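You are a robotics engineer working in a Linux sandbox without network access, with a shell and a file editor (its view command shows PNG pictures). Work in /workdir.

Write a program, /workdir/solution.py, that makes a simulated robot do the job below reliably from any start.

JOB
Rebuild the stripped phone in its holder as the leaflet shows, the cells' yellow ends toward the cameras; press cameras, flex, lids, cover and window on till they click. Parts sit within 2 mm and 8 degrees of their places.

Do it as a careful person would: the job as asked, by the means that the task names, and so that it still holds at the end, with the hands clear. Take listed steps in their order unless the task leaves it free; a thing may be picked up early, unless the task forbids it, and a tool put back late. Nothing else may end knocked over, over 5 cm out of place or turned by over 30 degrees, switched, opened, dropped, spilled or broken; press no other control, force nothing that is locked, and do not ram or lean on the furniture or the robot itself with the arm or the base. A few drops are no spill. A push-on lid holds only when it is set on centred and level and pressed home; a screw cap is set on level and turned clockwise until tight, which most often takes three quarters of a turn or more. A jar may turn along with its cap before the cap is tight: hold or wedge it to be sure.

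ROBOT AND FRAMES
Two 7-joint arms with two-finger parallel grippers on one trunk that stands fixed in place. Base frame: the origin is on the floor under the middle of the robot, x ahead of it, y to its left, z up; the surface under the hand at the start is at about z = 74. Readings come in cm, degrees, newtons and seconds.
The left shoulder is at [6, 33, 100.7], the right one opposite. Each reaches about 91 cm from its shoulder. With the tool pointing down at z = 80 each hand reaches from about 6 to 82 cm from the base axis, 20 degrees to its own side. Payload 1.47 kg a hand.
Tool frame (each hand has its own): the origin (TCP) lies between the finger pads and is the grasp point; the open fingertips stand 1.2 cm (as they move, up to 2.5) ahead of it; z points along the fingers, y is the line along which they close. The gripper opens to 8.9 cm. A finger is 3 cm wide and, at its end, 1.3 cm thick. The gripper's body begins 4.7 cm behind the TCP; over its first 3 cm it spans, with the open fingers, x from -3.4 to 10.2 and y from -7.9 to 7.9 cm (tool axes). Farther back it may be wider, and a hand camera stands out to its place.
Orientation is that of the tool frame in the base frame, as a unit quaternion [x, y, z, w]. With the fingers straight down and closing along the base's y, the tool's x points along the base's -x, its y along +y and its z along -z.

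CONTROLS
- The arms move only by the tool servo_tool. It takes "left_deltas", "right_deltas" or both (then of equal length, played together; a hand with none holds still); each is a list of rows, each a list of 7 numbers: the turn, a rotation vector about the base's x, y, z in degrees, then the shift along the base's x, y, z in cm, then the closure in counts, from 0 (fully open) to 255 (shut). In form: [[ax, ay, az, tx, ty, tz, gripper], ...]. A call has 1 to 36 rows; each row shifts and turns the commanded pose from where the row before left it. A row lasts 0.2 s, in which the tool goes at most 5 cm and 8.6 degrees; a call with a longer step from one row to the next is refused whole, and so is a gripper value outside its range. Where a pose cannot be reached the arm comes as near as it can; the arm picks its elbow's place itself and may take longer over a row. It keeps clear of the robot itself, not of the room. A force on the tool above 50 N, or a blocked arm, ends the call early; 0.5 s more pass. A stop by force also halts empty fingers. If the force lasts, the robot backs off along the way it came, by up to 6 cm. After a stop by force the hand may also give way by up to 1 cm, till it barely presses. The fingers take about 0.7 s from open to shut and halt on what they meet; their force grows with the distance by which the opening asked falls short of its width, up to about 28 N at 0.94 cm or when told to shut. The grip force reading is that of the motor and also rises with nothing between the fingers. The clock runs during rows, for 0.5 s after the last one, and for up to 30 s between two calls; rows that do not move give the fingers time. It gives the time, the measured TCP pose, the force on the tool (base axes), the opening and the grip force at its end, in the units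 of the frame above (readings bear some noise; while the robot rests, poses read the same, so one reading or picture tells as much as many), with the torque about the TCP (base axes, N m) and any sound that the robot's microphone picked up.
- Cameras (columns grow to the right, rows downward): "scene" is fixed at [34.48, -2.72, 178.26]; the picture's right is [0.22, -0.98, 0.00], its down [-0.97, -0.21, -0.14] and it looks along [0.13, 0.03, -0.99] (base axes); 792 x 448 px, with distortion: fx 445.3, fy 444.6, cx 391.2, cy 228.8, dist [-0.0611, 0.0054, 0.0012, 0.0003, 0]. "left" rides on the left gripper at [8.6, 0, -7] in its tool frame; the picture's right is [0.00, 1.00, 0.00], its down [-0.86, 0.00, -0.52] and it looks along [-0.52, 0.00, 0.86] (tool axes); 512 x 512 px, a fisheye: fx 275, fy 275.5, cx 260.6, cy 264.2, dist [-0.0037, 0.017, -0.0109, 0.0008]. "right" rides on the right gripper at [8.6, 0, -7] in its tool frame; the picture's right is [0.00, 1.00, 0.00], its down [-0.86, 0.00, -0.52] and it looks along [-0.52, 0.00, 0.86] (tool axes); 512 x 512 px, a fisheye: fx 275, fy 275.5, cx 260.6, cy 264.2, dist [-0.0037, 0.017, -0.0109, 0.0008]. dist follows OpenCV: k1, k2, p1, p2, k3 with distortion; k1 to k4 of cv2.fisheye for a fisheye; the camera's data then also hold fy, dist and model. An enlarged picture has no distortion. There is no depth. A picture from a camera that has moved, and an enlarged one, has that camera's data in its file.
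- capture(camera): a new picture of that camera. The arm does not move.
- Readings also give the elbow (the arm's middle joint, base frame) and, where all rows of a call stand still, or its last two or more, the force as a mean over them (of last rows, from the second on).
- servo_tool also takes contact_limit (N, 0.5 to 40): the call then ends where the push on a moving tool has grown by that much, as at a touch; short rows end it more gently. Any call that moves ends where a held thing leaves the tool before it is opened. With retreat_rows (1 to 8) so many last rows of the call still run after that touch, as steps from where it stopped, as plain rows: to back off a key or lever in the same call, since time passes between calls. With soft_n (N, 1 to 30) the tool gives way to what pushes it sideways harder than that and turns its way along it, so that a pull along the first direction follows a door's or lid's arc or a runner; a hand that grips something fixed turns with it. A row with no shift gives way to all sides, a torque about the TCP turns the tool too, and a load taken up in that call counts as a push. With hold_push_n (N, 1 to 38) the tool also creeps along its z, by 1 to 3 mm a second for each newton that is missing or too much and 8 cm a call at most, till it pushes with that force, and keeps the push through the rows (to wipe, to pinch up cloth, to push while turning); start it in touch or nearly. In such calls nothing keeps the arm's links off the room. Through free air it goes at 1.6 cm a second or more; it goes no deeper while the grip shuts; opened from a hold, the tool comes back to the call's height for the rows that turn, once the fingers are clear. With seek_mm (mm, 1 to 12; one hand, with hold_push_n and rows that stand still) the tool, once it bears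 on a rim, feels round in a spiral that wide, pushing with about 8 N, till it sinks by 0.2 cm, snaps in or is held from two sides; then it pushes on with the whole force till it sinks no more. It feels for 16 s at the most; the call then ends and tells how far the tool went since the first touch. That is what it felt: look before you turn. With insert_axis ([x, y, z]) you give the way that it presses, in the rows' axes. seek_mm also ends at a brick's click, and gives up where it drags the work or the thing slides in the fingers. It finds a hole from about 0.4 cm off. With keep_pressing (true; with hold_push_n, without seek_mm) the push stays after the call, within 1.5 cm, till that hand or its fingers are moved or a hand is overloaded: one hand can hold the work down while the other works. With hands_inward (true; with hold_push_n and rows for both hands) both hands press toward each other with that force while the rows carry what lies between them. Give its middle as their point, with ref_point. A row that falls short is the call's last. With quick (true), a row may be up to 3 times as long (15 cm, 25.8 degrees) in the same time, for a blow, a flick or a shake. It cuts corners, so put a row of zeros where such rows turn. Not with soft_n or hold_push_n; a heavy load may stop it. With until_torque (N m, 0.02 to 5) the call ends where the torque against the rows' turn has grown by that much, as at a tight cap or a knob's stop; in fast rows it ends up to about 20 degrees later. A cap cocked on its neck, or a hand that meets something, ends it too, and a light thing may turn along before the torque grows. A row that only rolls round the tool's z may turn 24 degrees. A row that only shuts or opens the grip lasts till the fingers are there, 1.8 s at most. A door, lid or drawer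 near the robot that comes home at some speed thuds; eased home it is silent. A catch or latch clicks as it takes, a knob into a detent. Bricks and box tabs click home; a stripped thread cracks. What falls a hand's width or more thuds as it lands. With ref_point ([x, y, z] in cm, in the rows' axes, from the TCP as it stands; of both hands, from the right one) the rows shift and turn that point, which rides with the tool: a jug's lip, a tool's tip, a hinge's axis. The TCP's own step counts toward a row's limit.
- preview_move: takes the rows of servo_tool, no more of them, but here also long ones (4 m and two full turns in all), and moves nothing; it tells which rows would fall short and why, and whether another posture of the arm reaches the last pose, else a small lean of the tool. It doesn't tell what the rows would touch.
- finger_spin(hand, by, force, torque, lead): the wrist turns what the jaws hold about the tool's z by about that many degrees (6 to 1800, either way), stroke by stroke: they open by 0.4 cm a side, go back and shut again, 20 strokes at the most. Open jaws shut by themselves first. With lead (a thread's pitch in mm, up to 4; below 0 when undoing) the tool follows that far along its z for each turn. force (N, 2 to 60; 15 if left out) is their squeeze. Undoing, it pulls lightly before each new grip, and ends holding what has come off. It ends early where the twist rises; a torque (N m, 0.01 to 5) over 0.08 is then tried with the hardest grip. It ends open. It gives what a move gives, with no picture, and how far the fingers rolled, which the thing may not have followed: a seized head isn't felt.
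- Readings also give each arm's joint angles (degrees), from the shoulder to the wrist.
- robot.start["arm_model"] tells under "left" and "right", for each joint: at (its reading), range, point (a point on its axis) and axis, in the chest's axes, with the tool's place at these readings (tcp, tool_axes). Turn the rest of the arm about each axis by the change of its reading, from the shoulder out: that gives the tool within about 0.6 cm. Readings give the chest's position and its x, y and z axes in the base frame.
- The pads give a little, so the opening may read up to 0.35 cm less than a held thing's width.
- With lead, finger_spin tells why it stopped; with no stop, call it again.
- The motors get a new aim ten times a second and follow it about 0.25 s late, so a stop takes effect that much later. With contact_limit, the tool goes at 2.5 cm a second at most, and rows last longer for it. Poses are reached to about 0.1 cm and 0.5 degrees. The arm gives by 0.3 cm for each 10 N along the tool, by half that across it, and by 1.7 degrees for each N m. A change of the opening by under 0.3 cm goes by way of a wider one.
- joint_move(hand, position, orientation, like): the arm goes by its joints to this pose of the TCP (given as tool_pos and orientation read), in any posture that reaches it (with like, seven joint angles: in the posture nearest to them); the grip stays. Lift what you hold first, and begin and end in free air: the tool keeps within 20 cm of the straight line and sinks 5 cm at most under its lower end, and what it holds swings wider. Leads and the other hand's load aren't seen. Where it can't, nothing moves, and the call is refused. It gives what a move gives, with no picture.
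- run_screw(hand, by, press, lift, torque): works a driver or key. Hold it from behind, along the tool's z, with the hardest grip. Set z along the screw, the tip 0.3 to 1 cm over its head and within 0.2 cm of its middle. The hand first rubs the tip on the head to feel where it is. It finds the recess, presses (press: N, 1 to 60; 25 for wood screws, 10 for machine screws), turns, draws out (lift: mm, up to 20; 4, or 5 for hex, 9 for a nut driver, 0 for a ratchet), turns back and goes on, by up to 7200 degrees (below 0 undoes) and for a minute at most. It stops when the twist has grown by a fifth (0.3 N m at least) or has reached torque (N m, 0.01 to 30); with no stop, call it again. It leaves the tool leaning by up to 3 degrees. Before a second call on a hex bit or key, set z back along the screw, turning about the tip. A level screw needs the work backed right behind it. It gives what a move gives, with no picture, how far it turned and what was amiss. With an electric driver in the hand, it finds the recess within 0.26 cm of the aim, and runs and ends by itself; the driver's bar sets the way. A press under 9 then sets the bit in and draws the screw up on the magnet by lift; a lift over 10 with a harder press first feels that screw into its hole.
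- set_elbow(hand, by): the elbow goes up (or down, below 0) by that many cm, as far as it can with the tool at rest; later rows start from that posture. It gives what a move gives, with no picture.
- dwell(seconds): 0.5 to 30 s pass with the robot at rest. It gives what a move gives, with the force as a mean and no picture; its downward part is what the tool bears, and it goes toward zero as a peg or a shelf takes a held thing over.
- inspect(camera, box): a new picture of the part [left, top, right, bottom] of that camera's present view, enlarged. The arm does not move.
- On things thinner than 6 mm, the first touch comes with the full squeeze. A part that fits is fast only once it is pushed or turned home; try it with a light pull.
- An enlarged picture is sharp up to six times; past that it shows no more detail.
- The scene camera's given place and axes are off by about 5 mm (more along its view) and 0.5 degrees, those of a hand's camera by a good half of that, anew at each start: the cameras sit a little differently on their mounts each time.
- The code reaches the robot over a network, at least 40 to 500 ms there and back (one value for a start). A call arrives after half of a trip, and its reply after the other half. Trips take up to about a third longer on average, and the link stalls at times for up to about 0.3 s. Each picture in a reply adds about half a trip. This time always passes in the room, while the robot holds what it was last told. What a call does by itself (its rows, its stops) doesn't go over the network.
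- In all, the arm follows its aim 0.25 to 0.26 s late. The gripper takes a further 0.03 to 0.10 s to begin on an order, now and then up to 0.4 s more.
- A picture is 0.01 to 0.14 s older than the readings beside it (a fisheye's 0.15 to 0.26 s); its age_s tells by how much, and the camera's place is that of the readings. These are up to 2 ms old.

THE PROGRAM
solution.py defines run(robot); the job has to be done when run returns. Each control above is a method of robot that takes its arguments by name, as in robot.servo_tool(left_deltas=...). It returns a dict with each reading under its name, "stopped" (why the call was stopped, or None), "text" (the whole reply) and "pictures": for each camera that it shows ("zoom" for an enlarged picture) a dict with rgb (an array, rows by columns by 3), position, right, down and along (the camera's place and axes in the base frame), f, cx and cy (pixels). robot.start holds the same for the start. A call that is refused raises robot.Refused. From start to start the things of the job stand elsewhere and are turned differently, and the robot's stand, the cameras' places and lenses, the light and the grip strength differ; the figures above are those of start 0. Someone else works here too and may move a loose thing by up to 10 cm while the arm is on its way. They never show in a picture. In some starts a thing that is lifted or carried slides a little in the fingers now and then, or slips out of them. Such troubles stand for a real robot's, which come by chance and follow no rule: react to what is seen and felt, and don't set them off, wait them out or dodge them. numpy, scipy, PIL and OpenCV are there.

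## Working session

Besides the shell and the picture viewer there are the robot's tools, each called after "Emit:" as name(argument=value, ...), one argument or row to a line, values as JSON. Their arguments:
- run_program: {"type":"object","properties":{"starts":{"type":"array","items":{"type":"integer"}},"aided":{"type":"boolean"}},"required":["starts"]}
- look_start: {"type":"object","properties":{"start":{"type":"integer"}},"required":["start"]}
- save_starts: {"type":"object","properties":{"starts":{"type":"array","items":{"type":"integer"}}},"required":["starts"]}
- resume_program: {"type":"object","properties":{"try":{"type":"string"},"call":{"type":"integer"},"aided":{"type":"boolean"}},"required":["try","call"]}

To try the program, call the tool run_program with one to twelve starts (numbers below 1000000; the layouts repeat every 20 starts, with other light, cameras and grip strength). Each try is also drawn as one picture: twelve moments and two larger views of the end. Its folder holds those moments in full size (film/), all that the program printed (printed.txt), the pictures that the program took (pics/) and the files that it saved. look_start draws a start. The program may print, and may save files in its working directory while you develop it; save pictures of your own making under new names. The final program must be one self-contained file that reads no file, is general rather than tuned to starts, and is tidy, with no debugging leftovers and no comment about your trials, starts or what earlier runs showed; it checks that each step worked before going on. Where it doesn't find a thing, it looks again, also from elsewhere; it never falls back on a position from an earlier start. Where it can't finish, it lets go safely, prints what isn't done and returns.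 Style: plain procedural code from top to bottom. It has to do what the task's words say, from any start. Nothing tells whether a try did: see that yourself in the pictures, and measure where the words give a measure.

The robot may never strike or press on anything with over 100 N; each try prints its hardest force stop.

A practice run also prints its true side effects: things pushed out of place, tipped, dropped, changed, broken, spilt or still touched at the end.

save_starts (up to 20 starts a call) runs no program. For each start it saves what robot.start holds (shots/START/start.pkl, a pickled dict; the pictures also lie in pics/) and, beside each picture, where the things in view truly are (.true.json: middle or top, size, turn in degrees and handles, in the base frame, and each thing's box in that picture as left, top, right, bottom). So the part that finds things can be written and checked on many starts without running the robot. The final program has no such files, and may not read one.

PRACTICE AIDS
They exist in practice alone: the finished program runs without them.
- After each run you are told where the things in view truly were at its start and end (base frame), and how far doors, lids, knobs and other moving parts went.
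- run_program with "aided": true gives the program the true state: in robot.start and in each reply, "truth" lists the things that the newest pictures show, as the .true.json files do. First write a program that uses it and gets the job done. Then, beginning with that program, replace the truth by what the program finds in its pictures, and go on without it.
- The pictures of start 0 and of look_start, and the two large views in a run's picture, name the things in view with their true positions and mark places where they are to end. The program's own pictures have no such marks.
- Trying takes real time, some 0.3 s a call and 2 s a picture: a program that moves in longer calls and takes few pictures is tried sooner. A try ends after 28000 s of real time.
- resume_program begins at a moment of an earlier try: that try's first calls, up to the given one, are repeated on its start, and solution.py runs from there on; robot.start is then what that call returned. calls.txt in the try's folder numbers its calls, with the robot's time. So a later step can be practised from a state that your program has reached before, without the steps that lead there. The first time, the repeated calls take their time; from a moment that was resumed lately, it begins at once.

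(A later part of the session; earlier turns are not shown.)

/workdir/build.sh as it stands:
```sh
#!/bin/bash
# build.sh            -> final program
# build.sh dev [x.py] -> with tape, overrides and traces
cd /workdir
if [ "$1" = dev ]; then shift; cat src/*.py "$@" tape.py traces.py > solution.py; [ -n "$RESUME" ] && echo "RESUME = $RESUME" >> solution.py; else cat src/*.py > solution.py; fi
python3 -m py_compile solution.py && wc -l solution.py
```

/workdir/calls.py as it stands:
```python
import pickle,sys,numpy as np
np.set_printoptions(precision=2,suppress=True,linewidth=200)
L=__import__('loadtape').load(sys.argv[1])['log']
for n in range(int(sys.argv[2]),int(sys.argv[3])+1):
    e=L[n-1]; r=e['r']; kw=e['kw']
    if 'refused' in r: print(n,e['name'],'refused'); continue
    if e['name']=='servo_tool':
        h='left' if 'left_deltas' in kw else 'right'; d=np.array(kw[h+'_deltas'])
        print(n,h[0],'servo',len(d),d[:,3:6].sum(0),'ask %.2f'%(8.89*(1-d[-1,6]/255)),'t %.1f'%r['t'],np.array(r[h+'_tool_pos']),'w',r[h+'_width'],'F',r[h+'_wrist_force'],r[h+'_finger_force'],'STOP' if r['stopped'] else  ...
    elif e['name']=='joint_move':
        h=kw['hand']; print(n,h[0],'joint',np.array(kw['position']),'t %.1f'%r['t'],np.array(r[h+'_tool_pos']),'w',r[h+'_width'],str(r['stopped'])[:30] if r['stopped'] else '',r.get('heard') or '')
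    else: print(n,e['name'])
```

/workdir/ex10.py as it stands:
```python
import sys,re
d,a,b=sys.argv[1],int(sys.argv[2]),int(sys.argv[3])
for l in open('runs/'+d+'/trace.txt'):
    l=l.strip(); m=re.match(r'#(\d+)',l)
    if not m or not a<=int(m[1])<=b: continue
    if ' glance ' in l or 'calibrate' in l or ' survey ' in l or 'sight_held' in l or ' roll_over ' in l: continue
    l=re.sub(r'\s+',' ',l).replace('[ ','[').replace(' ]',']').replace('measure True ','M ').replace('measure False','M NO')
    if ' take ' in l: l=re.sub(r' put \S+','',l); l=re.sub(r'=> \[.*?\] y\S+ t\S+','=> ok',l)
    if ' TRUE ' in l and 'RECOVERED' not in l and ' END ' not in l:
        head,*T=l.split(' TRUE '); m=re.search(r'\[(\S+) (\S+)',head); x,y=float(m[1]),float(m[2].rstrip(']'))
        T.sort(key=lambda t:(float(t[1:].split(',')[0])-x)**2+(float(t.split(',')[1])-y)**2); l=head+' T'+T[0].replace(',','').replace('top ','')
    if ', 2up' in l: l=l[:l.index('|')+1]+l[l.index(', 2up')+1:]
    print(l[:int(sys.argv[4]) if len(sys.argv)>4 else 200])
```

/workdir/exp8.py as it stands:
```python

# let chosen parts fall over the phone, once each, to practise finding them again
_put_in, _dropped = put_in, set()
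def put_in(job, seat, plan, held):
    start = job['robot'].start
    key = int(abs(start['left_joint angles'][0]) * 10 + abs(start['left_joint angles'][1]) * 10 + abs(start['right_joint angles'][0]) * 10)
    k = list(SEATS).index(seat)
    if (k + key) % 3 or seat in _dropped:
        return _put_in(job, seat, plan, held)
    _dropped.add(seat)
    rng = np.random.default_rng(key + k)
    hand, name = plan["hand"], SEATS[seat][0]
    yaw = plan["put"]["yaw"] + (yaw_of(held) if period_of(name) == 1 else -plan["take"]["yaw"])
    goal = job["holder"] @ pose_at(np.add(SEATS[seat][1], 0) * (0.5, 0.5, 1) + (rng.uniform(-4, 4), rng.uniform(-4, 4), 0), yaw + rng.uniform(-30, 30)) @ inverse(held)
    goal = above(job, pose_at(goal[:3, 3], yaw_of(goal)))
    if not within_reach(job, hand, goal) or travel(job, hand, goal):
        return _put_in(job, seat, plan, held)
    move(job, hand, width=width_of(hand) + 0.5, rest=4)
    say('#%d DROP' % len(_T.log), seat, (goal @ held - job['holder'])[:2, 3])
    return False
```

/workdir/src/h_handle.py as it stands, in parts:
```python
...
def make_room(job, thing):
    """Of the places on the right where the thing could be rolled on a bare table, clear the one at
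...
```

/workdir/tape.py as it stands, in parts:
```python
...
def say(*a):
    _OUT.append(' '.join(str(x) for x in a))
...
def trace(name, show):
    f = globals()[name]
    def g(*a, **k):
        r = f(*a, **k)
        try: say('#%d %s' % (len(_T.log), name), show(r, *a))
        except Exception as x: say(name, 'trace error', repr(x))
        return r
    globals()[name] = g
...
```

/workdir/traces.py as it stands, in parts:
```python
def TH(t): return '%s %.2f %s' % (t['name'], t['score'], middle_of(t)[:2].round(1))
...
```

```bash
cd /workdir && awk -F'[# ]+' '{n=($1==""?$2:$2)} n>=640 && n<=682' runs/044_start71/trace.txt | cut -c1-200; awk -F'[# ]+' '$2>=706 && $2<=755' runs/044_start71/trace.txt | cut -c1-160; python3 calls.py runs/044_start71 645 680 | cut -c1-200
```

```text
#644 take speaker lid right take 90 put 270 off 0.43 w 2.2 room 0.40/0.11 depth 0.40 gap 0.29 lean 0 slant 0 => [-0.45  0.   -2.5 ] y-89.8 t0.4 w 2.22 depth 0.39
#650 sight_held [-0.06  0.06  0.45] y179.6 t0.5 slid 0.01 0.67
#652 sight_held [0.03 0.   0.46] y-179.8 t0.5 slid 0.02 0.69
#654 sight_held [0.12 0.   0.34] y-179.8 t0.6 slid 0.01 0.67
#656 sight_held [ 0.06 -0.09  0.53] y-179.8 t0.5 slid 0.01 0.66
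#658 sight_held [-0.02 -0.01  0.52] y-179.9 t0.5 slid 0.01 0.66
#660 sight_held [-0.05 -0.    0.29] y-179.8 t0.5 slid 0.01 0.66
#667 sight_seated speaker lid [ 0.01 -0.41  0.08] y0.3 t15.2 0.93
#675 press [-5.04 -2.26] 3 drag [-0.01  0.41 -0.  ] clicks 0
#680 sight_seated speaker lid [0.05 0.49 0.19] y0.8 t2.0 0.30
#680 settle SETTLED speaker lid False
#682 glance [42.04 -6.88 93.97] y0.0 t0.0
#682 look_for speaker lid [33.44 -6.88 76.85]: speaker lid 0.78 [ 33.1 -12. ] z0.1; speaker lid on its side 0.23 [33.6 -7.9] z-0.1; speaker lid on its end 0.20 [38.2 -3.7] z1.6 TRUE [33.0, -12.0, 74.2
#706 take speaker lid right take 270 put 270 off 0.43 w 2.2 room 0.40/0.11 depth 0.40 gap 0.29 lean 0 slant 0 => [-0.45  0.01 -2.48] y89.9 t1.0 w 2.26 depth 0.4
#710 sight_held [-0.01  0.06  0.61] y-0.2 t1.6 slid 0.01 0.86
#712 sight_held [ 0.01 -0.09  0.53] y0.3 t1.5 slid 0.01 0.82
#714 sight_held [-0.01  0.08  0.51] y-0.1 t1.6 slid 0.01 0.88
#716 sight_held [-0.04 -0.01  0.51] y-0.1 t1.7 slid 0.01 0.89
#718 sight_held [0.14 0.11 0.54] y-0.1 t1.6 slid 0.01 0.88
#720 sight_held [ 0.04 -0.06  0.43] y-0.1 t0.3 slid 0.02 0.87
#722 sight_held [-0.05  0.02  0.49] y-0.1 t1.5 slid 0.01 0.88
#724 sight_held [-0.02  0.06  0.51] y-0.1 t1.5 slid 0.01 0.87
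#731 sight_seated speaker lid [-0.03 -0.13  0.08] y-0.4 t4.2 0.61
#738 press [-5.08 -1.98] 3 drag [ 0.03  0.13 -0.  ] clicks 0
#743 sight_seated speaker lid [0.   0.19 0.14] y-0.8 t1.1 0.59
#749 press [-5.05 -1.65] 3 drag [-0.   -0.19 -0.  ] clicks 0
#754 sight_seated speaker lid [0.05 0.48 0.19] y0.0 t1.0 0.34
#754 settle SETTLED speaker lid False
645 r servo 2 [0.   0.   3.85] ask 1.75 t 1087.6 [ 50.35 -19.28  81.63] w 2.22 F [0.2, -0.5, -0.2] 17.4  
646 r joint [ 48.49 -19.25  81.57] t 1088.4 [ 48.51 -19.21  81.6 ] w 2.22  
647 r joint [35.22 -5.68 81.57] t 1090.9 [35.18 -5.7  81.47] w 2.22  
648 r joint [33.44 -7.35 81.57] t 1091.9 [33.51 -7.35 81.56] w 2.22  
649 r servo 5 [ 0.    0.   -1.71] ask 1.75 t 1093.5 [33.41 -7.29 79.81] w 2.22 F [-0.3, -0.3, 0.8] 17.7  
650 inspect
651 r servo 2 [ 0.06 -0.06  0.03] ask 1.75 t 1094.9 [33.45 -7.45 79.79] w 2.22 F [-1.2, 0.0, -0.2] 17.5  
652 inspect
653 r servo 12 [ 0.    0.   -0.81] ask 1.75 t 1097.3 [33.61 -7.37 79.69] w 2.22 F [-0.2, 0.9, -0.6] 17.5 STOP 
654 inspect
655 r servo 2 [-0.06 -0.    0.2 ] ask 1.75 t 1098.8 [33.59 -7.47 79.87] w 2.22 F [-0.1, -0.2, 0.2] 17.6  
656 inspect
657 r servo 2 [-0.05  0.08 -0.01] ask 1.75 t 1100.3 [33.45 -7.33 79.95] w 2.22 F [0.2, 0.3, 0.6] 17.3  
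658 inspect
659 r servo 12 [ 0.    0.   -0.81] ask 1.75 t 1102.5 [33.44 -7.37 79.61] w 2.22 F [0.5, 0.1, 0.0] 17.6 STOP 
660 inspect
661 r servo 3 [0. 0. 0.] ask 2.62 t 1104.5 [33.44 -7.36 79.61] w 2.61 F [-0.1, -0.8, 0.4] 0.0  
662 r servo 2 [0. 0. 1.] ask 2.62 t 1105.5 [33.24 -7.35 80.81] w 2.61 F [0.3, 0.6, 0.0] 0.1  
663 r servo 1 [0.   0.   0.96] ask 8.89 t 1106.8 [33.33 -7.38 81.6 ] w 8.87 F [-0.1, 0.8, 0.1] 0.0  
664 inspect
665 r joint [35.19 -5.65 81.57] t 1108.1 [35.18 -5.53 81.61] w 8.87  
666 r joint [33.44 -6.88 81.57] t 1110.7 [33.41 -6.92 81.52] w 8.87  
667 inspect
668 r joint [34.97 -5.42 81.57] t 1113.7 [35.05 -5.37 81.59] w 8.87  
669 r joint [33.45 -7.28 81.57] t 1116.2 [33.41 -7.27 81.53] w 8.87  
670 r servo 1 [0. 0. 0.] ask 0.00 t 1117.6 [33.38 -7.27 81.52] w 0.0 F [1.0, -0.6, 0.6] 17.8  
671 r servo 2 [ 0.    0.   -0.69] ask 0.00 t 1118.6 [33.39 -7.37 81.11] w 0.0 F [1.9, 0.2, 0.8] 17.3  
672 r servo 19 [ 0.   0.  -1.8] ask 0.00 t 1121.9 [33.46 -7.2  79.87] w 0.0 F [0.0, -0.5, 3.3] 18.0 STOP 
673 r servo 18 [-0.01  0.46  0.  ] ask 0.00 t 1126.1 [33.46 -6.8  79.84] w 0.0 F [-0.8, -1.0, 2.6] 17.5  
674 r servo 10 [0.  0.  0.5] ask 0.00 t 1128.7 [33.23 -6.72 80.2 ] w 0.0 F [-0.7, 0.1, 0.0] 18.5  
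675 r servo 1 [0.  0.  1.2] ask 0.00 t 1129.4 [33.44 -6.75 81.48] w 0.0 F [0.0, -1.5, 0.5] 17.8  
676 r servo 1 [0. 0. 0.] ask 8.89 t 1130.8 [33.41 -6.77 81.45] w 8.86 F [-0.5, -0.3, -0.6] 0.1  
677 inspect
678 r joint [34.95 -5.39 81.57] t 1132.0 [34.99 -5.33 81.51] w 8.86  
679 r joint [33.44 -6.88 81.57] t 1134.5 [33.39 -6.83 81.57] w 8.86  
680 inspect
```

```bash
cd /workdir && cp exp8.py exp17.py && cat >> exp17.py <<'E'

_roll_over, _made = roll_over, []
def roll_over(job, thing):
    if not _made and thing["flat"]:
        _made.append(1); say('#%d FORCED make_room' % len(_T.log), thing['name']); make_room(job, thing)
        say('#%d made room' % len(_T.log))
        return
    return _roll_over(job, thing)
E
cat >> traces.py <<'E'
trace('make_room', lambda r, job, thing: TH(thing))
E
./build.sh dev exp17.py; cat ex13.py; du -sh runs; df -h /workdir | tail -1
```

```text
2287 solution.py
# ex13.py run : one line a drop, for exp8
import sys,re,glob
for d in sorted(glob.glob('runs/%s_start*'%sys.argv[1])):
    out=[]; on=False; T=open(d+'/trace.txt').read().split('\n')
    for l in T:
        l=re.sub(r'\s+',' ',l.strip()); w=l.split()
        if len(w)<2: continue
        if w[1]=='DROP': on=True; out.append('\n  '+w[0]+' '+re.sub(r' \[.*','',' '.join(w[2:]))+':'); continue
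        if 'SETTLED' in l:
            if 'False' in l: out.append('UNSETTLED'+w[0])
            elif on: out.append('ok'+w[0]); on=False
        if not on: continue
        if w[1]=='measure':
            m=re.search(r'measure (\S+) (.*?) \[.*? t(\S+) (\S+)',l); t=re.search(r't(\d+)$',l); n=m[2].split()[-1]
            out.append('|NO' if m[1]=='False' else '|%s%.0f%s(%s)'%(n[0] if n in('down','side','end') else '',float(m[3]),'F'*(m[4]=='flat'),t[1] if t else ''))
        elif w[1]=='take': out.append('t'+('!' if 'None w' in l else '')+('R' if 'lean 65' in l else ''))
        elif w[1] in('push','lay_down'): out.append(w[1][:3])
        elif w[1]=='slide_clear': out.append('slide')
        elif 'left the tool' in l: out.append('slip')
        elif 'limit' in l: out.append('FORCE')
    print('==',d[5:],'ok',sum('SETTLED' in l and 'True' in l for l in T),' '.join(out))
13G	runs
/dev/vda        252G   15G   67G  18% /
```

Emit:
run_program(
  starts=[73,77,78,79,60,61,62,63],
)

```text
start 73: the program ran to its end; ended at 2094 s after 1054 calls; force stops 0; side effects: none; picture: runs/045_start73/film.png
truly, at the start (base frame, cm): battery cell middle [26.7, 25.4, 74.3], turned -85.0 degrees; battery cell middle [24.5, 2.1, 74.3], turned 52.0 degrees; earpiece middle [51.7, 5.4, 74.3], turned 105.0 degrees; main board middle [35.6, -18.4, 74.3], turned 22.0 degrees; usb board middle [34.9, 13.3, 74.6], turned -9.0 degrees; loudspeaker middle [39.1, 7.3, 74.3], turned 134.0 degrees; vibration motor middle [47.9, 4.7, 74.3], turned -117.0 degrees; front camera middle [44.0, 21.9, 74.3], turned 97.0 degrees; wide camera middle [39.4, 25.6, 74.4], turned -135.0 degrees; zoom camera middle [43.4, 3.3, 74.4], turned -31.0 degrees; flex bridge middle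 [50.4, 11.8, 74.3], turned -25.0 degrees; copper shield lid middle [60.2, 2.2, 74.2], turned -159.0 degrees; speaker lid middle [33.2, 12.8, 74.2], turned 81.0 degrees; teal back cover middle [49.8, -28.7, 74.5], turned 15.0 degrees; camera window middle [45.1, 17.2, 74.2], turned -160.0 degrees; parts rest middle [53.5, -5.0, 74.5], turned -90.0 degrees
truly, at the end (base frame, cm): battery cell middle [37.6, -6.4, 76.9], turned -90.0 degrees; battery cell middle [37.5, -3.6, 76.9], turned -90.0 degrees; earpiece middle [44.1, -5.2, 76.9], turned 90.0 degrees; main board middle [42.0, -6.0, 76.9], turned -90.0 degrees; usb board middle [33.5, -4.9, 76.9], turned -90.0 degrees; loudspeaker middle [33.5, -6.8, 76.9], turned 89.0 degrees; vibration motor middle [33.3, -3.0, 76.9], turned -154.0 degrees; wide camera middle [43.7, -3.2, 77.0], turned 89.0 degrees; zoom camera middle [42.1, -3.2, 77.0], turned -90.0 degrees; flex bridge middle [37.5, -5.0, 77.1], turned 90.0 degrees; copper shield lid middle [42.2, -6.3, 77.1], turned 90.0 degrees; speaker lid middle [33.5, -6.8, 77.1], turned 89.0 degrees; teal back cover middle [38.5, -5.0, 77.1], turned -90.0 degrees; camera window middle [43.0, -3.2, 77.6], turned -90.0 degrees; laminating mould middle [33.0, 57.5, 76.6], turned -90.0 degrees; cover glass middle [51.3, 56.5, 75.2], turned -92.0 degrees
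cpu 321 calls 1054 t 2094

start 77: the program ran to its end; ended at 2510 s after 1215 calls; force stops 0; side effects: none; picture: runs/045_start77/film.png
truly, at the start (base frame, cm): battery cell middle [61.7, 8.3, 74.3], turned -142.0 degrees; battery cell middle [59.4, 24.9, 74.3], turned 43.0 degrees; earpiece middle [35.9, 7.1, 74.5], turned -68.0 degrees; main board middle [39.3, 22.1, 74.3], turned -117.0 degrees; usb board middle [55.1, -17.0, 74.3], turned -53.0 degrees; loudspeaker middle [73.5, -3.4, 74.3], turned -92.0 degrees; vibration motor middle [41.6, -18.1, 74.3], turned 97.0 degrees; front camera middle [35.5, 1.4, 74.3], turned -32.0 degrees; wide camera middle [45.2, 10.4, 74.4], turned -169.0 degrees; zoom camera middle [46.8, -17.1, 74.4], turned 124.0 degrees; flex bridge middle [57.9, -29.5, 74.3], turned 172.0 degrees; copper shield lid middle [44.5, 4.8, 74.2], turned 126.0 degrees; speaker lid middle [41.1, -13.4, 74.2], turned 161.0 degrees; teal back cover middle [44.7, -31.2, 74.5], turned 34.0 degrees; camera window middle [34.1, 7.1, 74.2], turned 158.0 degrees; parts rest middle [63.5, -5.0, 74.5], turned -90.0 degrees
truly, at the end (base frame, cm): battery cell middle [47.6, -6.4, 76.9], turned -90.0 degrees; battery cell middle [47.6, -3.6, 76.9], turned -90.0 degrees; earpiece middle [54.1, -5.2, 76.9], turned 90.0 degrees; main board middle [52.0, -5.9, 76.9], turned -90.0 degrees; usb board middle [43.5, -4.8, 76.9], turned -90.0 degrees; loudspeaker middle [43.5, -6.8, 76.9], turned -90.0 degrees; vibration motor middle [43.3, -3.0, 76.9], turned 78.0 degrees; front camera middle [54.1, -7.1, 76.9], turned -180.0 degrees; wide camera middle [53.7, -3.2, 77.0], turned 90.0 degrees; zoom camera middle [52.0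, -3.2, 77.0], turned 91.0 degrees; flex bridge middle [47.5, -5.0, 77.1], turned 90.0 degrees; copper shield lid middle [52.2, -6.2, 77.1], turned 91.0 degrees; speaker lid middle [43.5, -6.8, 77.1], turned -90.0 degrees; teal back cover middle [48.5, -5.0, 77.1], turned -90.0 degrees; camera window middle [53.0, -3.2, 77.6], turned 90.0 degrees; laminating mould middle [43.0, 57.5, 76.6], turned -90.0 degrees
cpu 406 calls 1215 t 2510

start 78: the program ran to its end; ended at 649 s after 349 calls; force stops 0; side effects: none; picture: runs/045_start78/film.png
truly, at the start (base frame, cm): battery cell middle [61.4, 4.7, 74.3], turned 36.0 degrees; battery cell middle [24.0, -7.0, 74.3], turned 167.0 degrees; earpiece middle [28.2, 7.9, 74.3], turned -8.0 degrees; main board middle [54.0, 12.7, 74.3], turned -97.0 degrees; usb board middle [43.9, -15.7, 74.3], turned -19.0 degrees; loudspeaker middle [44.1, -28.4, 74.3], turned 81.0 degrees; vibration motor middle [25.7, -14.6, 74.3], turned -165.0 degrees; front camera middle [40.1, 20.4, 74.3], turned -127.0 degrees; wide camera middle [50.9, -18.0, 74.4], turned -167.0 degrees; zoom camera middle [32.4, 2.9, 74.4], turned 28.0 degrees; flex bridge middle [61.1, -17.7, 74.3], turned 55.0 degrees; copper shield lid middle [40.0, 6.2, 74.2], turned -15.0 degrees; speaker lid middle [30.7, -13.2, 74.2], turned -141.0 degrees; teal back cover middle [29.7, -26.0, 74.5], turned 62.0 degrees; camera window middle [47.6, -9.3, 74.9], turned -119.0 degrees; thumb nut middle [53.0, 32.7, 74.8], turned 90.0 degrees
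truly, at the end (base frame, cm): battery cell middle [37.6, -3.6, 76.9], turned -90.0 degrees; battery cell middle [37.5, -6.4, 76.9], turned -90.0 degrees; earpiece middle [28.2, 7.9, 74.3], turned -8.0 degrees; main board middle [54.0, 12.7, 74.3], turned -97.0 degrees; usb board middle [43.9, -15.7, 74.3], turned -19.0 degrees; loudspeaker middle [44.1, -28.4, 74.3], turned 81.0 degrees; vibration motor middle [25.7, -14.6, 74.3], turned -165.0 degrees; front camera middle [42.5, -8.2, 75.5], turned -82.0 degrees; wide camera middle [50.9, -18.0, 74.4], turned -167.0 degrees; zoom camera middle [32.4, 2.9, 74.4], turned 28.0 degrees; flex bridge middle [61.1, -17.7, 74.3], turned 55.0 degrees; copper shield lid middle [40.0, 6.2, 74.2], turned -15.0 degrees; speaker lid middle [30.7, -13.2, 74.2], turned -141.0 degrees; teal back cover middle [47.6, -35.0, 74.5], turned 110.0 degrees; camera window middle [44.7, -20.9, 74.2], turned -91.0 degrees; laminating mould middle [33.0, 57.5, 76.6], turned -90.0 degrees
Stopped: the front camera could not be fitted. Not done: front camera, earpiece, usb board, main board, zoom camera, wide camera, motor, loudspeaker, flex, speaker lid, copper lid, cover, window
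cpu 141 calls 349 t 649

start 79: the program ran to its end; ended at 1617 s after 915 calls; force stops 0; side effects: none; picture: runs/045_start79/film.png
truly, at the start (base frame, cm): battery cell middle [24.2, 0.8, 74.3], turned -164.0 degrees; battery cell middle [37.8, 10.4, 74.3], turned -74.0 degrees; earpiece middle [45.8, 16.6, 74.3], turned 43.0 degrees; main board middle [28.8, 16.2, 74.3], turned 164.0 degrees; usb board middle [41.0, -17.1, 74.3], turned -108.0 degrees; loudspeaker middle [48.1, 7.2, 74.3], turned 22.0 degrees; vibration motor middle [47.4, -11.6, 74.3], turned 62.0 degrees; front camera middle [28.2, 8.8, 74.3], turned -159.0 degrees; wide camera middle [29.8, -16.7, 74.4], turned -103.0 degrees; zoom camera middle [62.5, -2.8, 74.4], turned 134.0 degrees; flex bridge middle [43.3, -24.0, 74.3], turned -30.0 degrees; copper shield lid middle [38.6, -9.5, 75.4], turned 159.0 degrees; speaker lid middle [24.4, 4.5, 74.5], turned -110.0 degrees; teal back cover middle [40.5, -37.8, 74.5], turned 80.0 degrees; camera window middle [36.1, 1.2, 74.9], turned -46.0 degrees; thumb nut middle [53.0, 32.7, 74.8], turned 90.0 degrees
truly, at the end (base frame, cm): battery cell middle [37.6, -3.6, 76.9], turned -90.0 degrees; battery cell middle [37.6, -6.4, 76.9], turned -90.0 degrees; earpiece middle [44.1, -5.2, 76.9], turned -90.0 degrees; main board middle [42.0, -6.0, 76.9], turned -90.0 degrees; usb board middle [33.4, -4.9, 76.9], turned -90.0 degrees; loudspeaker middle [33.5, -6.9, 76.9], turned 90.0 degrees; vibration motor middle [33.3, -3.0, 76.9], turned 88.0 degrees; front camera middle [44.1, -7.0, 76.9], turned 89.0 degrees; wide camera middle [43.8, -3.2, 77.0], turned -1.0 degrees; zoom camera middle [42.1, -3.2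, 77.0], turned 90.0 degrees; flex bridge middle [37.5, -5.0, 77.1], turned -90.0 degrees; copper shield lid middle [42.2, -6.3, 77.1], turned -90.0 degrees; speaker lid middle [33.5, -6.9, 77.1], turned -90.0 degrees; teal back cover middle [38.5, -5.0, 77.1], turned -90.0 degrees; camera window middle [42.9, -3.2, 77.6], turned 90.0 degrees; laminating mould middle [33.0, 57.5, 76.6], turned -90.0 degrees
cpu 265 calls 915 t 1617

start 60: the program ran to its end; ended at 699 s after 337 calls; force stops 0; side effects: none; picture: runs/045_start60/film.png
truly, at the start (base frame, cm): battery cell middle [50.4, -20.3, 74.3], turned 76.0 degrees; battery cell middle [48.6, 17.2, 74.3], turned -134.0 degrees; earpiece middle [73.3, -13.8, 74.3], turned -9.0 degrees; main board middle [66.1, 20.4, 74.3], turned 138.0 degrees; usb board middle [54.8, 19.4, 74.3], turned 140.0 degrees; loudspeaker middle [40.8, 0.5, 74.3], turned 135.0 degrees; vibration motor middle [43.1, -14.0, 74.3], turned 133.0 degrees; wide camera middle [57.1, -13.8, 74.4], turned -172.0 degrees; zoom camera middle [43.9, 24.8, 74.4], turned 138.0 degrees; flex bridge middle [63.3, -12.5, 74.3], turned 46.0 degrees; copper shield lid middle [41.0, 1.7, 74.6], turned -139.0 degrees; speaker lid middle [49.4, 9.0, 74.2], turned 138.0 degrees; teal back cover middle [64.5, -28.8, 74.5], turned 87.0 degrees; camera window middle [72.6, -19.9, 74.2], turned 155.0 degrees; end guide middle [41.8, 42.5, 75.1], turned -87.0 degrees; end guide middle [48.0, 42.6, 75.1], turned -94.0 degrees
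truly, at the end (base frame, cm): battery cell middle [52.6, 1.4, 76.9], turned -90.0 degrees; battery cell middle [52.5, -1.3, 76.9], turned -90.0 degrees; earpiece middle [73.3, -13.8, 74.3], turned -9.0 degrees; main board middle [66.1, 20.4, 74.3], turned 138.0 degrees; usb board middle [54.8, 19.4, 74.3], turned 140.0 degrees; loudspeaker middle [40.8, 0.5, 74.3], turned 135.0 degrees; vibration motor middle [43.1, -14.0, 74.3], turned 133.0 degrees; front camera middle [66.6, -1.2, 74.8], turned 13.0 degrees; wide camera middle [57.1, -13.8, 74.4], turned -172.0 degrees; zoom camera middle [43.9, 24.8, 74.4], turned 138.0 degrees; flex bridge middle [63.3, -12.5, 74.3], turned 46.0 degrees; copper shield lid middle [40.8, 7.6, 74.2], turned -11.0 degrees; speaker lid middle [49.4, 9.0, 74.2], turned 138.0 degrees; teal back cover middle [52.5, -23.9, 74.5], turned 150.0 degrees; camera window middle [72.6, -19.9, 74.2], turned 155.0 degrees; laminating mould middle [48.0, 62.5, 76.6], turned -90.0 degrees
Stopped: the front camera could not be fitted. Not done: front camera, earpiece, usb board, main board, zoom camera, wide camera, motor, loudspeaker, flex, speaker lid, copper lid, cover, window
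cpu 170 calls 337 t 698

start 61: the program ran to its end; ended at 2739 s after 1317 calls; force stops 2, the hardest at 50 N; side effects: none; picture: runs/045_start61/film.png
truly, at the start (base frame, cm): battery cell middle [45.7, 0.6, 74.3], turned -35.0 degrees; battery cell middle [49.7, 8.9, 74.3], turned -89.0 degrees; earpiece middle [38.4, 15.0, 74.3], turned 98.0 degrees; main board middle [61.0, -7.9, 74.3], turned -18.0 degrees; usb board middle [35.9, -34.4, 74.3], turned -162.0 degrees; loudspeaker middle [53.3, -29.3, 74.3], turned -102.0 degrees; vibration motor middle [43.8, 12.9, 74.3], turned 42.0 degrees; front camera middle [24.4, -14.3, 74.3], turned 79.0 degrees; wide camera middle [22.6, 4.8, 74.4], turned -138.0 degrees; zoom camera middle [56.5, 0.5, 74.4], turned 8.0 degrees; flex bridge middle [30.3, -0.5, 74.3], turned -64.0 degrees; copper shield lid middle [45.9, -18.3, 74.2], turned -41.0 degrees; speaker lid middle [41.9, -22.8, 74.2], turned 89.0 degrees; teal back cover middle [41.7, -43.7, 74.5], turned -108.0 degrees; camera window middle [49.6, -42.5, 74.8], turned -50.0 degrees; thumb nut middle [53.0, 27.7, 74.8], turned 90.0 degrees
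truly, at the end (base frame, cm): battery cell middle [37.5, -8.6, 76.9], turned -90.0 degrees; battery cell middle [37.6, -11.3, 76.9], turned -90.0 degrees; earpiece middle [44.1, -10.2, 76.9], turned -90.0 degrees; main board middle [42.0, -10.9, 76.9], turned -90.0 degrees; usb board middle [33.5, -9.8, 76.9], turned -90.0 degrees; loudspeaker middle [33.4, -11.8, 76.9], turned 90.0 degrees; vibration motor middle [33.3, -8.0, 76.9], turned -7.0 degrees; front camera middle [44.1, -12.0, 76.9], turned 90.0 degrees; wide camera middle [43.8, -8.2, 77.0], turned 0.0 degrees; zoom camera middle [42.1, -8.2, 77.0], turned -89.0 degrees; flex bridge middle [37.5, -10.0, 77.1], turned -90.0 degrees; copper shield lid middle [42.2, -11.2, 77.1], turned 90.0 degrees; speaker lid middle [33.4, -11.8, 77.1], turned 90.0 degrees; teal back cover middle [38.5, -10.0, 77.1], turned -90.0 degrees; camera window middle [43.0, -8.2, 77.6], turned -90.0 degrees; laminating mould middle [33.0, 52.5, 76.6], turned -90.0 degrees
cpu 521 calls 1317 t 2739

start 62: the program ran to its end; ended at 861 s after 337 calls; force stops 0; side effects: none; picture: runs/045_start62/film.png
truly, at the start (base frame, cm): battery cell middle [32.6, -5.9, 74.3], turned 158.0 degrees; battery cell middle [54.2, 9.7, 74.3], turned 156.0 degrees; earpiece middle [42.7, -19.9, 74.3], turned -108.0 degrees; main board middle [36.5, 8.0, 74.3], turned 42.0 degrees; usb board middle [49.4, -19.2, 74.3], turned -86.0 degrees; loudspeaker middle [39.1, -19.8, 74.3], turned 69.0 degrees; vibration motor middle [54.7, -5.8, 74.3], turned 47.0 degrees; front camera middle [58.3, -23.0, 74.3], turned -33.0 degrees; wide camera middle [36.9, 3.2, 74.4], turned 42.0 degrees; zoom camera middle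 [61.4, 12.6, 74.4], turned 102.0 degrees; flex bridge middle [33.8, -34.6, 74.3], turned -29.0 degrees; speaker lid middle [58.9, -16.9, 75.3], turned 64.0 degrees; teal back cover middle [47.1, -33.1, 74.8], turned 80.0 degrees; camera window middle [45.8, -35.0, 74.2], turned -162.0 degrees; end guide middle [44.2, 32.5, 75.1], turned -88.0 degrees; end guide middle [38.0, 32.6, 75.1], turned -94.0 degrees
truly, at the end (base frame, cm): battery cell middle [41.5, -9.1, 77.4], turned -92.0 degrees; battery cell middle [42.6, -8.6, 76.9], turned -90.0 degrees; earpiece middle [42.7, -19.9, 74.3], turned -108.0 degrees; main board middle [36.5, 8.0, 74.3], turned 42.0 degrees; usb board middle [49.4, -19.2, 74.3], turned -86.0 degrees; loudspeaker middle [39.1, -19.8, 74.3], turned 69.0 degrees; vibration motor middle [54.7, -5.8, 74.3], turned 47.0 degrees; front camera middle [58.3, -23.0, 74.3], turned -33.0 degrees; wide camera middle [36.9, 3.2, 74.4], turned 42.0 degrees; zoom camera middle [61.4, 12.6, 74.4], turned 102.0 degrees; flex bridge middle [33.8, -34.6, 74.3], turned -29.0 degrees; copper shield lid middle [52.7, -35.2, 74.2], turned 82.0 degrees; speaker lid middle [52.5, -24.0, 74.2], turned 40.0 degrees; teal back cover middle [54.5, 8.0, 74.5], turned -170.0 degrees; camera window middle [45.8, -34.9, 74.2], turned -162.0 degrees; laminating mould middle [38.0, 52.5, 76.6], turned -90.0 degrees
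Stopped: the right cell could not be fitted. Not done: right cell, front camera, earpiece, usb board, main board, zoom camera, wide camera, motor, loudspeaker, flex, speaker lid, copper lid, cover, window
cpu 216 calls 337 t 861

start 63: the program ran to its end; ended at 1793 s after 1001 calls; force stops 0; side effects: none; picture: runs/045_start63/film.png
truly, at the start (base frame, cm): battery cell middle [39.6, 10.3, 74.3], turned -26.0 degrees; battery cell middle [70.2, 19.6, 74.3], turned 175.0 degrees; earpiece middle [58.0, 9.8, 74.3], turned 116.0 degrees; main board middle [35.1, -1.2, 74.3], turned -137.0 degrees; usb board middle [33.9, -29.3, 74.3], turned 150.0 degrees; loudspeaker middle [54.6, 11.6, 74.3], turned 162.0 degrees; vibration motor middle [37.0, -12.5, 74.3], turned 6.0 degrees; front camera middle [69.4, 2.2, 74.3], turned -97.0 degrees; wide camera middle [69.4, 8.7, 74.4], turned 9.0 degrees; zoom camera middle [43.2, 3.8, 74.4], turned 137.0 degrees; flex bridge middle [69.7, -14.8, 74.3], turned 21.0 degrees; copper shield lid middle [61.8, 11.9, 74.2], turned 13.0 degrees; speaker lid middle [73.8, 9.1, 74.2], turned 91.0 degrees; teal back cover middle [55.0, -27.9, 74.5], turned -107.0 degrees; camera window middle [43.6, -17.1, 74.2], turned 117.0 degrees; end guide middle [43.0, 37.6, 75.1], turned -94.0 degrees
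truly, at the end (base frame, cm): battery cell middle [47.5, -3.6, 76.9], turned -90.0 degrees; battery cell middle [47.6, -6.4, 76.9], turned -90.0 degrees; earpiece middle [54.1, -5.2, 76.9], turned 89.0 degrees; main board middle [51.9, -5.9, 76.9], turned -90.0 degrees; usb board middle [43.4, -4.9, 76.9], turned -90.0 degrees; loudspeaker middle [43.5, -6.8, 76.9], turned -90.0 degrees; vibration motor middle [43.3, -3.0, 76.9], turned 37.0 degrees; wide camera middle [53.8, -3.2, 77.0], turned 90.0 degrees; zoom camera middle [52.1, -3.2, 77.0], turned 180.0 degrees; flex bridge middle [47.5, -5.0, 77.1], turned -90.0 degrees; copper shield lid middle [52.1, -6.2, 77.1], turned 91.0 degrees; speaker lid middle [43.5, -6.8, 77.1], turned -90.0 degrees; teal back cover middle [48.5, -5.0, 77.1], turned -90.0 degrees; camera window middle [53.0, -3.2, 77.6], turned 90.0 degrees; laminating mould middle [43.0, 57.5, 76.6], turned -90.0 degrees; end guide middle [36.8, 37.5, 75.1], turned -87.0 degrees
cpu 312 calls 1001 t 1793
```

```bash
cd /workdir && python3 ex13.py 045; for s in 78 60; do echo == $s; n=$(grep -m1 DROP runs/045_start$s/trace.txt | sed 's/#\([0-9]*\).*/\1/'); python3 ex10.py 045_start$s $n 400 230 | head -24; done
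```

```text
== 045_start60 ok 2 
  #189 front camera: |s15(15) t! |NO |NO |NO |NO |NO |NO |NO |NO |0F(0) t lay
== 045_start61 ok 15 
  #100 left cell: |29(39) t slip lay |1(1) t lay |0F(18) t ok#181 
  #271 earpiece: |3(3) slip t! |2(10) slide |d0F(35) |0F(0) t lay |d0F(4) t! |d0F(19) t! |d0F(35) slide |d0F(39) FORCE t! |d0F(28) t! |d0F(36) slide |d0F(8) slide |d0F(31) t lay |d0F(4) tR |0F(6) t ok#558 
  #732 zoom camera: |0(6) t lay |0F(36) t ok#787 
  #882 loudspeaker: |d0F(8) t lay |d0F(2) tR slip |e0F(7) tR |0F(37) t ok#1025 
  #1117 copper lid: |3(2) t! |2(7) t lay |0F(9) t ok#1201
== 045_start62 ok 1 
  #161 right cell: |NO |NO |NO |NO |NO |NO |NO |NO |NO |NO |NO |NO |NO |0F(0) t lay |NO
== 045_start63 ok 15 
  #117 right cell: |1(4) t lay |0F(10) t ok#175 
  #264 usb board: |15(24) t lay |0F(5) t ok#318 
  #390 wide camera: |s0F(1) |s0F(2) tR |0F(33) t ok#478 
  #551 flex: |9(24) t lay |0F(33) t ok#624 
  #847 cover: |NO |NO |NO |18(39) t lay |0F(1) t slip |0F(2) t ok#967
== 045_start73 ok 15 
  #165 right cell: |d0F(1) |0F(0) t lay |d0F(1) t lay |d0F(30) tR |s0F(0) tR |0F(7) t ok#340 
  #425 usb board: |18(2) slide |0(8) t lay |0F(2) t ok#508 
  #590 wide camera: |4(26) t lay |0F(19) t ok#658 
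  #759 flex: |39(34) t! |36(37) t lay |0F(3) t ok#847 
  #946 cover: |17(18) t lay |0F(3) t ok#1017
== 045_start77 ok 15 
  #303 right cell: |NO |0F(8) t lay |0F(10) t ok#379 
  #456 usb board: |d14(38) t lay |d0F(34) t lay |d0F(19) tR |d0F(27) t lay |d0F(6) tR |d0F(8) tR |NO |d0F(8) t lay |0F(3) t ok#706 
  #776 wide camera: |0(13) t lay |0F(3) t ok#834 
  #922 flex: |s0F(6) t lay |s0F(7) tR |0F(1) t ok#1021 
  #1103 cover: |11(11) t lay |0F(2) t ok#1181
== 045_start78 ok 2 
  #195 front camera: |0(13) slide |NO |NO |NO |NO |0F(0) t lay |NO
== 045_start79 ok 15 
  #223 right cell: |0(4) t lay |0F(8) t ok#288 
  #365 usb board: |2(42) t lay |0F(4) t ok#428 
  #503 wide camera: |1(9) t lay |0F(28) t ok#569 
  #648 flex: |14(3) t lay |0F(1) t ok#718 
  #807 cover: |1(1) t lay |0F(2) t ok#880
== 78
#195 DROP front camera [4.01 -3.65]
#198 look_for front camera [42.55 -8.6 81.53]: front camera 0.21 [32.2 2.9] z0.1; front camera 0.19 [30.5 -12.6] z0.0; front camera 0.17 [31.2 -13.7] z0.5
#200 changed_patches [(339, [3.7, -3.4], [1.0, 0.9])]
#206 M front camera [42.65 -8.33 75.25] y7.6 t0.5 raised | 2up 0.62 z1.3 t0, 2down 0.59 z1.5 t37, 2side 0.52 z0.9 t13
#213 press [4.09 -3.35] 3 drag [0.05 -2.5 0.] clicks 0
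#213 slide_clear front camera 0.49 [42.7 -9.5]
#215 changed_patches [(171, [3.6, -3.2], [0.9, 0.6])]
#221 M NO front camera [42.15 -8.17 74.98] y26.6 t0.0 raised | 2up 0.25 z1.3 t0, 2down 0.07 z1.3 t16, 2side 0.48 z0.9 t17
#227 M NO front camera [29.48 7.71 73.93] y0.0 t0.0 raised | 2up 0.23 z-0.1 t19, 2down 0.28 z0.0 t2, 2side 0.13 z-0.1 t8
#258 M NO front camera [38.1 -12.23 73.93] y0.0 t0.0 raised | 2up 0.09 z-0.1 t8, 2down 0.07 z0.6 t32, 2side 0.04 z0.4 t10
#285 M NO front camera [36.24 -28.81 73.93] y0.0 t0.0 raised | 2up 0.03 z0.1 t14, 2down 0.02 z0.1 t13, 2side 0.02 z0.0 t13
#319 M cover [29.57 -25.95 73.93] y151.9 t0.0 flat | up 0.87 z0.0 t0
#330 take cover right take 0 off 0.00 w 5.9 room 0.95/0.00 depth 0.60 gap 0.00 lean 0 slant 0 => ok w 5.96 depth 0.72
#339 lay_down cover [47.56 -34.99 81.53] y-160.0 t0.0
#347 M NO front camera [38.28 -12.36 73.93] y0.0 t0.0 raised | 2up 0.10 z-0.0 t8, 2down 0.00 z0.3 t43, 2side 0.04 z0.8 t4
== 60
#189 DROP front camera [6.36 0.18]
#194 look_for front camera [59.83 0.28 81.61]: front camera 0.40 [54.9 17.6] z0.0; front camera on its side 0.23 [66.6 -1.2] z0.5; front camera 0.20 [49.6 9.1] z0.3
#199 changed_patches []
#208 M front camera on its side [54.62 19.23 74.17] y46.4 t15.3 raised | 2up 0.17 z0.8 t26, 2down 0.64 z-0.2 t18, 2side 0.63 z0.2 t15
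#213 take front camera on its side right take 90 off -1.34 w 0.5 room 0.36/0.00 depth 0.36 gap 0.00 lean 0 slant 9 => None w 1.18
#219 changed_patches []
#225 M NO front camera on its side [54.62 19.23 74.17] y46.4 t15.3 raised | 2up 0.12 z0.4 t37, 2down 0.64 z-0.1 t37, 2side 0.66 z-0.4 t39
#242 M NO front camera [58.55 -5.14 74.01] y0.0 t0.0 raised | 2up 0.00 z0.3 t48, 2down 0.01 z0.1 t19, 2side 0.01 z0.6 t7
#276 M NO front camera [53.69 -7.43 74.01] y0.0 t0.0 raised | 2up 0.18 z0.4 t29, 2down 0.04 z0.0 t28, 2side 0.03 z0.3 t4
#282 M NO front camera [53.29 -7.39 74.01] y0.0 t0.0 raised | 2up 0.02 z0.2 t24, 2down 0.03 z-0.2 t24, 2side 0.02 z0.1 t2
#300 M NO front camera upside down [54.96 2.35 75.87] y88.3 t19.5 raised | 2up 0.00 z2.0 t14, 2down 0.53 z2.9 t5, 2side 0.49 z2.6 t3
#304 M NO front camera upside down [54.25 -0.71 73.93] y0.2 t6.3 raised | 2up 0.00 z0.3 t7, 2down 0.00 z0.1 t9, 2side 0.00 z0.3 t3
#308 M NO front camera upside down [54.77 0.95 74.17] y89.8 t4.1 raised | 2up 0.00 z0.3 t9, 2down 0.00 z0.4 t32, 2side 0.00 z0.3 t6
#312 M NO front camera upside down [54.7 -2.09 74.23] y89.8 t0.2 raised | 2up 0.00 z0.6 t34, 2down 0.00 z-0.1 t9, 2side 0.00 z-0.0 t10
#315 M cover [64.56 -28.93 74.01] y176.8 t0.0 flat | up 0.88 z0.2 t0
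#324 take cover right take 0 off 0.00 w 5.9 room 0.95/0.00 depth 0.60 gap 0.00 lean 0 slant 0 => ok w 5.91 depth 0.74
#332 lay_down cover [52.52 -24.05 81.61] y-120.0 t0.0
```

```bash
cd /workdir && cat pics.py; python3 calls.py runs/045_start78 196 222 | cut -c1-150; python3 pics.py 400 045_start78 200 203 206 215 218 221
```

```text
# pics.py run size n1 n2 ... : the taped pictures of those calls (turned so that the fingers are on top)
import pickle,sys,cv2,numpy as np
ims=[];size=int(sys.argv[1])
for a in sys.argv[2:]:
    if a.startswith('0'): L=__import__('loadtape').load('runs/'+a)['log']; nm=a[9:]; continue
    n=int(a)
    while L[n-1]['name']!='inspect': n-=1
    im=cv2.imdecode(L[n-1]['r']['pictures']['zoom']['rgb'],1)[::-1,::-1,::-1]
    im=cv2.resize(im,(size,size),interpolation=cv2.INTER_AREA); cv2.putText(im,'%s #%d'%(nm,n),(3,14),0,.5,(0,255,255),1); ims.append(im)
k=min(len(ims),1700//size)
while len(ims)%k: ims.append(ims[0]*0)
cv2.imwrite('tmp/m.png',np.vstack([np.hstack(ims[i:i+k]) for i in range(0,len(ims),k)]))
196 r joint [36.13 -6.69 93.93] t 309.7 [36.15 -6.68 93.89] w 1.44  
197 r joint [33.95 -8.6  93.93] t 310.6 [33.95 -8.55 93.95] w 1.44  
198 inspect
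199 r joint [29.96 -4.99 93.93] t 315.6 [29.96 -4.93 93.94] w 1.44  
200 inspect
201 r joint [32.   -2.6  93.93] t 317.3 [32.11 -2.52 93.95] w 1.44  
202 r joint [42.34 -9.57 81.53] t 320.1 [42.4  -9.6  81.42] w 1.44  
203 r servo 2 [0. 0. 0.] ask 8.89 t 321.5 [42.41 -9.59 81.43] w 8.83 F [1.1, -0.7, 0.9] 0.0  
204 inspect
205 r joint [42.34 -8.39 81.53] t 324.9 [42.32 -8.4  81.49] w 8.83  
206 inspect
207 r joint [42.8  -9.52 81.53] t 347.3 [42.74 -9.5  81.54] w 8.83  
208 r servo 1 [0. 0. 0.] ask 0.00 t 348.7 [42.73 -9.5  81.54] w 0.0 F [0.7, -0.9, -0.2] 17.6  
209 r servo 5 [ 0.    0.   -2.15] ask 0.00 t 350.2 [42.87 -9.53 79.43] w 0.0 F [-0.2, 0.0, 0.3] 17.3  
210 r servo 19 [ 0.   0.  -1.8] ask 0.00 t 354.1 [42.84 -9.57 78.08] w 0.0 F [0.6, -1.1, 1.6] 17.3 STOP 
211 r servo 36 [ 0.05 -2.55  0.  ] ask 0.00 t 361.8 [ 42.85 -11.83  76.52] w 0.0 F [-0.2, 2.3, 2.0] 17.9  
212 r servo 10 [0.  0.  0.5] ask 0.00 t 364.4 [ 42.82 -12.02  76.8 ] w 0.0 F [-0.3, 1.3, 0.1] 17.1  
213 r servo 1 [0.   0.   2.95] ask 0.00 t 365.3 [ 42.88 -11.89  79.73] w 0.0 F [0.2, 0.6, 0.1] 17.6  
214 r joint [29.96 -4.99 93.93] t 366.6 [30.01 -4.96 93.93] w 0.0  
215 inspect
216 r joint [32.   -2.6  93.93] t 368.5 [32.1  -2.69 93.95] w 0.0  
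217 r joint [42.3  -8.47 81.53] t 371.8 [42.33 -8.42 81.53] w 0.0  
218 r servo 2 [0. 0. 0.] ask 8.89 t 373.4 [42.33 -8.42 81.54] w 8.89 F [-0.8, -0.5, 0.0] 0.1  
219 inspect
220 r joint [42.15 -8.17 81.53] t 376.2 [42.25 -8.14 81.46] w 8.89  
221 inspect
222 r joint [31.96 -6.99 93.93] t 389.5 [32.02 -6.89 93.97] w 8.89  
```

View /workdir/tmp/m.png

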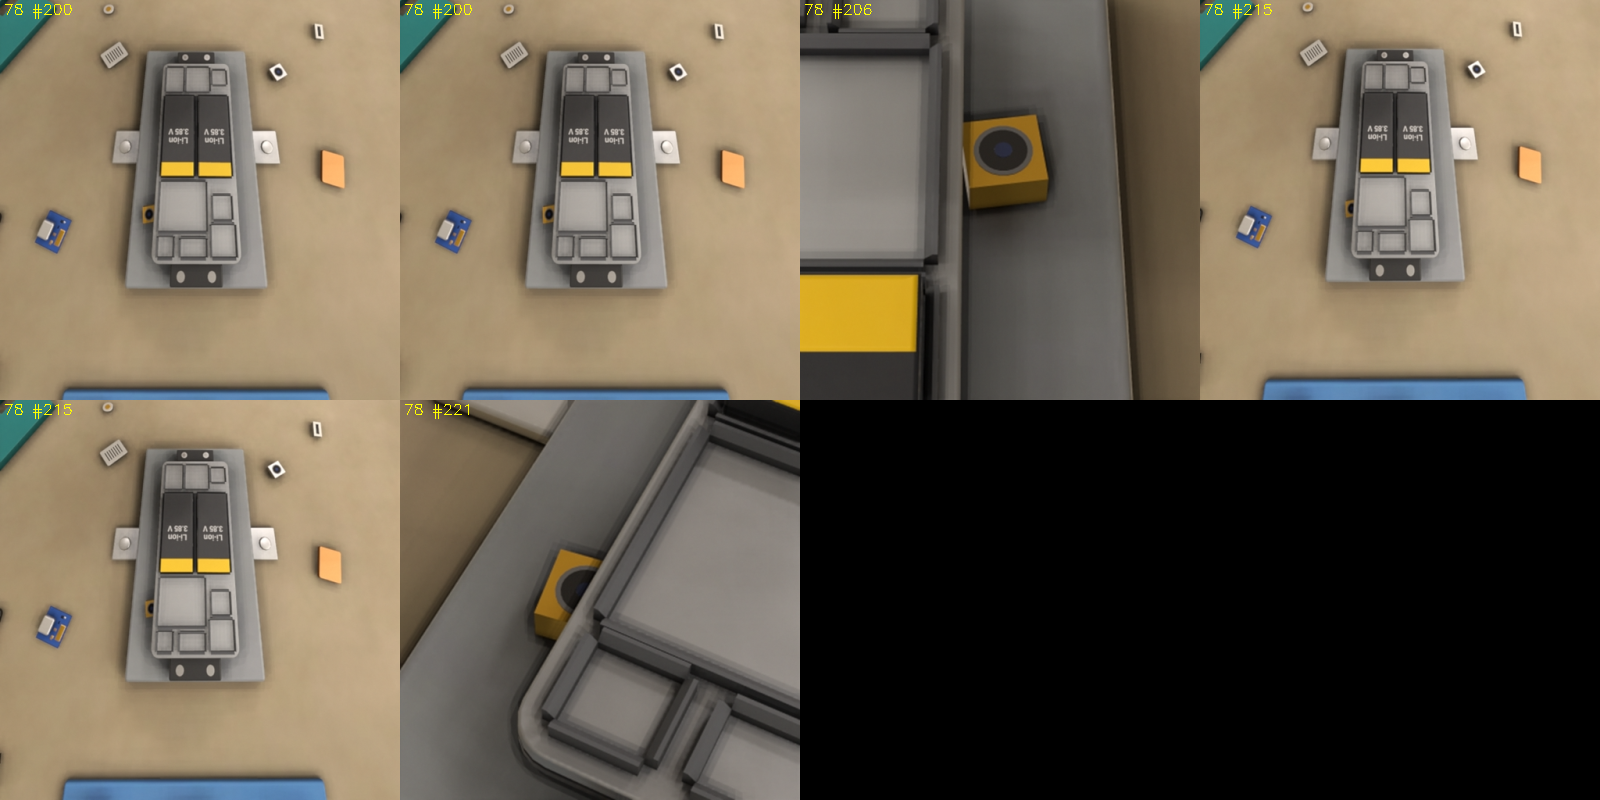

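```bash
cd /workdir && python3 ex10.py 045_start62 150 400 230 | head -30; python3 pics.py 400 045_start60 194 199 206 208 045_start62 165 168 172 175
```

```text
#157 take cell right take 270 off 0.00 w 5.4 room 0.55/0.36 depth 0.45 gap 0.09 lean 0 slant 0 => ok w 5.40 depth 0.46
#161 DROP right cell [-2.1 0.63]
#164 look_for cell [41.41 -9.38 81.61]: cell on its side 0.20 [45. 0.9] z-0.1; cell on its side 0.19 [41.9 -7.4] z0.0; cell upside down 0.16 [41. -8.8] z-1.0
#166 changed_patches [(4269, [-2.1, 0.3], [6.1, 3.4])]
#171 M NO cell [41.22 -9.49 77.18] y178.1 t0.0 raised | 2up 0.85 z3.2 t0, 2down 0.83 z3.2 t0, 2side 0.37 z2.8 t7
#181 M NO cell [41.58 3.86 74.01] y0.0 t0.0 raised | 2up 0.00 z0.5 t8, 2down 0.01 z0.4 t10, 2side 0.38 z0.6 t42
#194 M NO cell on its side [47.32 -4.54 75.04] y90.1 t10.3 raised | 2up 0.25 z1.5 t25, 2down 0.43 z2.9 t16, 2side 0.39 z1.8 t28
#198 M NO cell upside down [48.82 -6.17 74.16] y0.9 t7.5 raised | 2up 0.00 z0.5 t5, 2down 0.00 z0.1 t2, 2side 0.23 z0.9 t34
#270 M NO cell on its side [42.36 -4.84 73.26] y90.9 t2.6 raised | 2up 0.01 z0.7 t41, 2down 0.17 z0.8 t39, 2side 0.12 z0.1 t3
#278 M NO cell on its side [24.82 -20.75 73.69] y0.4 t1.5 raised | 2up 0.05 z0.8 t8, 2down 0.21 z-0.4 t41, 2side 0.30 z0.2 t9
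#283 M NO cell [41.42 -9.1 76.68] y-0.8 t6.3 raised | 2up 0.78 z3.1 t1, 2down 0.53 z4.9 t36, 2side 0.56 z2.2 t31
#287 M NO cell on its side [44.95 0.93 73.9] y101.1 t2.5 raised | 2up 0.04 z1.3 t6, 2down 0.21 z0.4 t35, 2side 0.15 z0.1 t39
#291 M NO cell on its side [41.94 -7.43 74.03] y88.4 t2.9 raised | 2up 0.11 z1.8 t34, 2down 0.10 z1.8 t38, 2side 0.53 z1.1 t25
#295 M NO cell on its side [51.78 -13.68 73.96] y10.7 t1.1 raised | 2up 0.10 z1.2 t3, 2down 0.23 z2.1 t41, 2side 0.11 z-0.0 t4
#299 M NO cell upside down [50.88 -8.09 76.97] y92.2 t20.2 raised | 2up 0.11 z2.9 t9, 2down 0.53 z4.6 t22, 2side 0.50 z1.3 t35
#303 M NO cell on its side [49.32 -9.97 73.66] y0.2 t2.2 raised | 2up 0.02 z0.5 t10, 2down 0.00 z-0.8 t13, 2side 0.45 z0.8 t20
#307 M NO cell upside down [50.01 -11.44 73.85] y89.0 t6.6 raised | 2up 0.00 z-0.8 t14, 2down 0.17 z-0.4 t38, 2side 0.05 z0.0 t8
#309 M cover [44.47 7.98 74.01] y-80.0 t0.0 flat | up 0.96 z0.0 t0
#319 take cover right take 0 off 0.00 w 5.9 room 0.95/0.00 depth 0.60 gap 0.00 lean 0 slant 0 => ok w 5.96 depth 0.68
#326 lay_down cover [54.51 7.99 81.61] y-80.0 t0.0
#335 M NO cell on its side [42.09 -4.93 73.3] y89.5 t3.0 raised | 2up 0.05 z1.0 t37, 2down 0.29 z1.4 t24, 2side 0.00 z0.3 t7
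```

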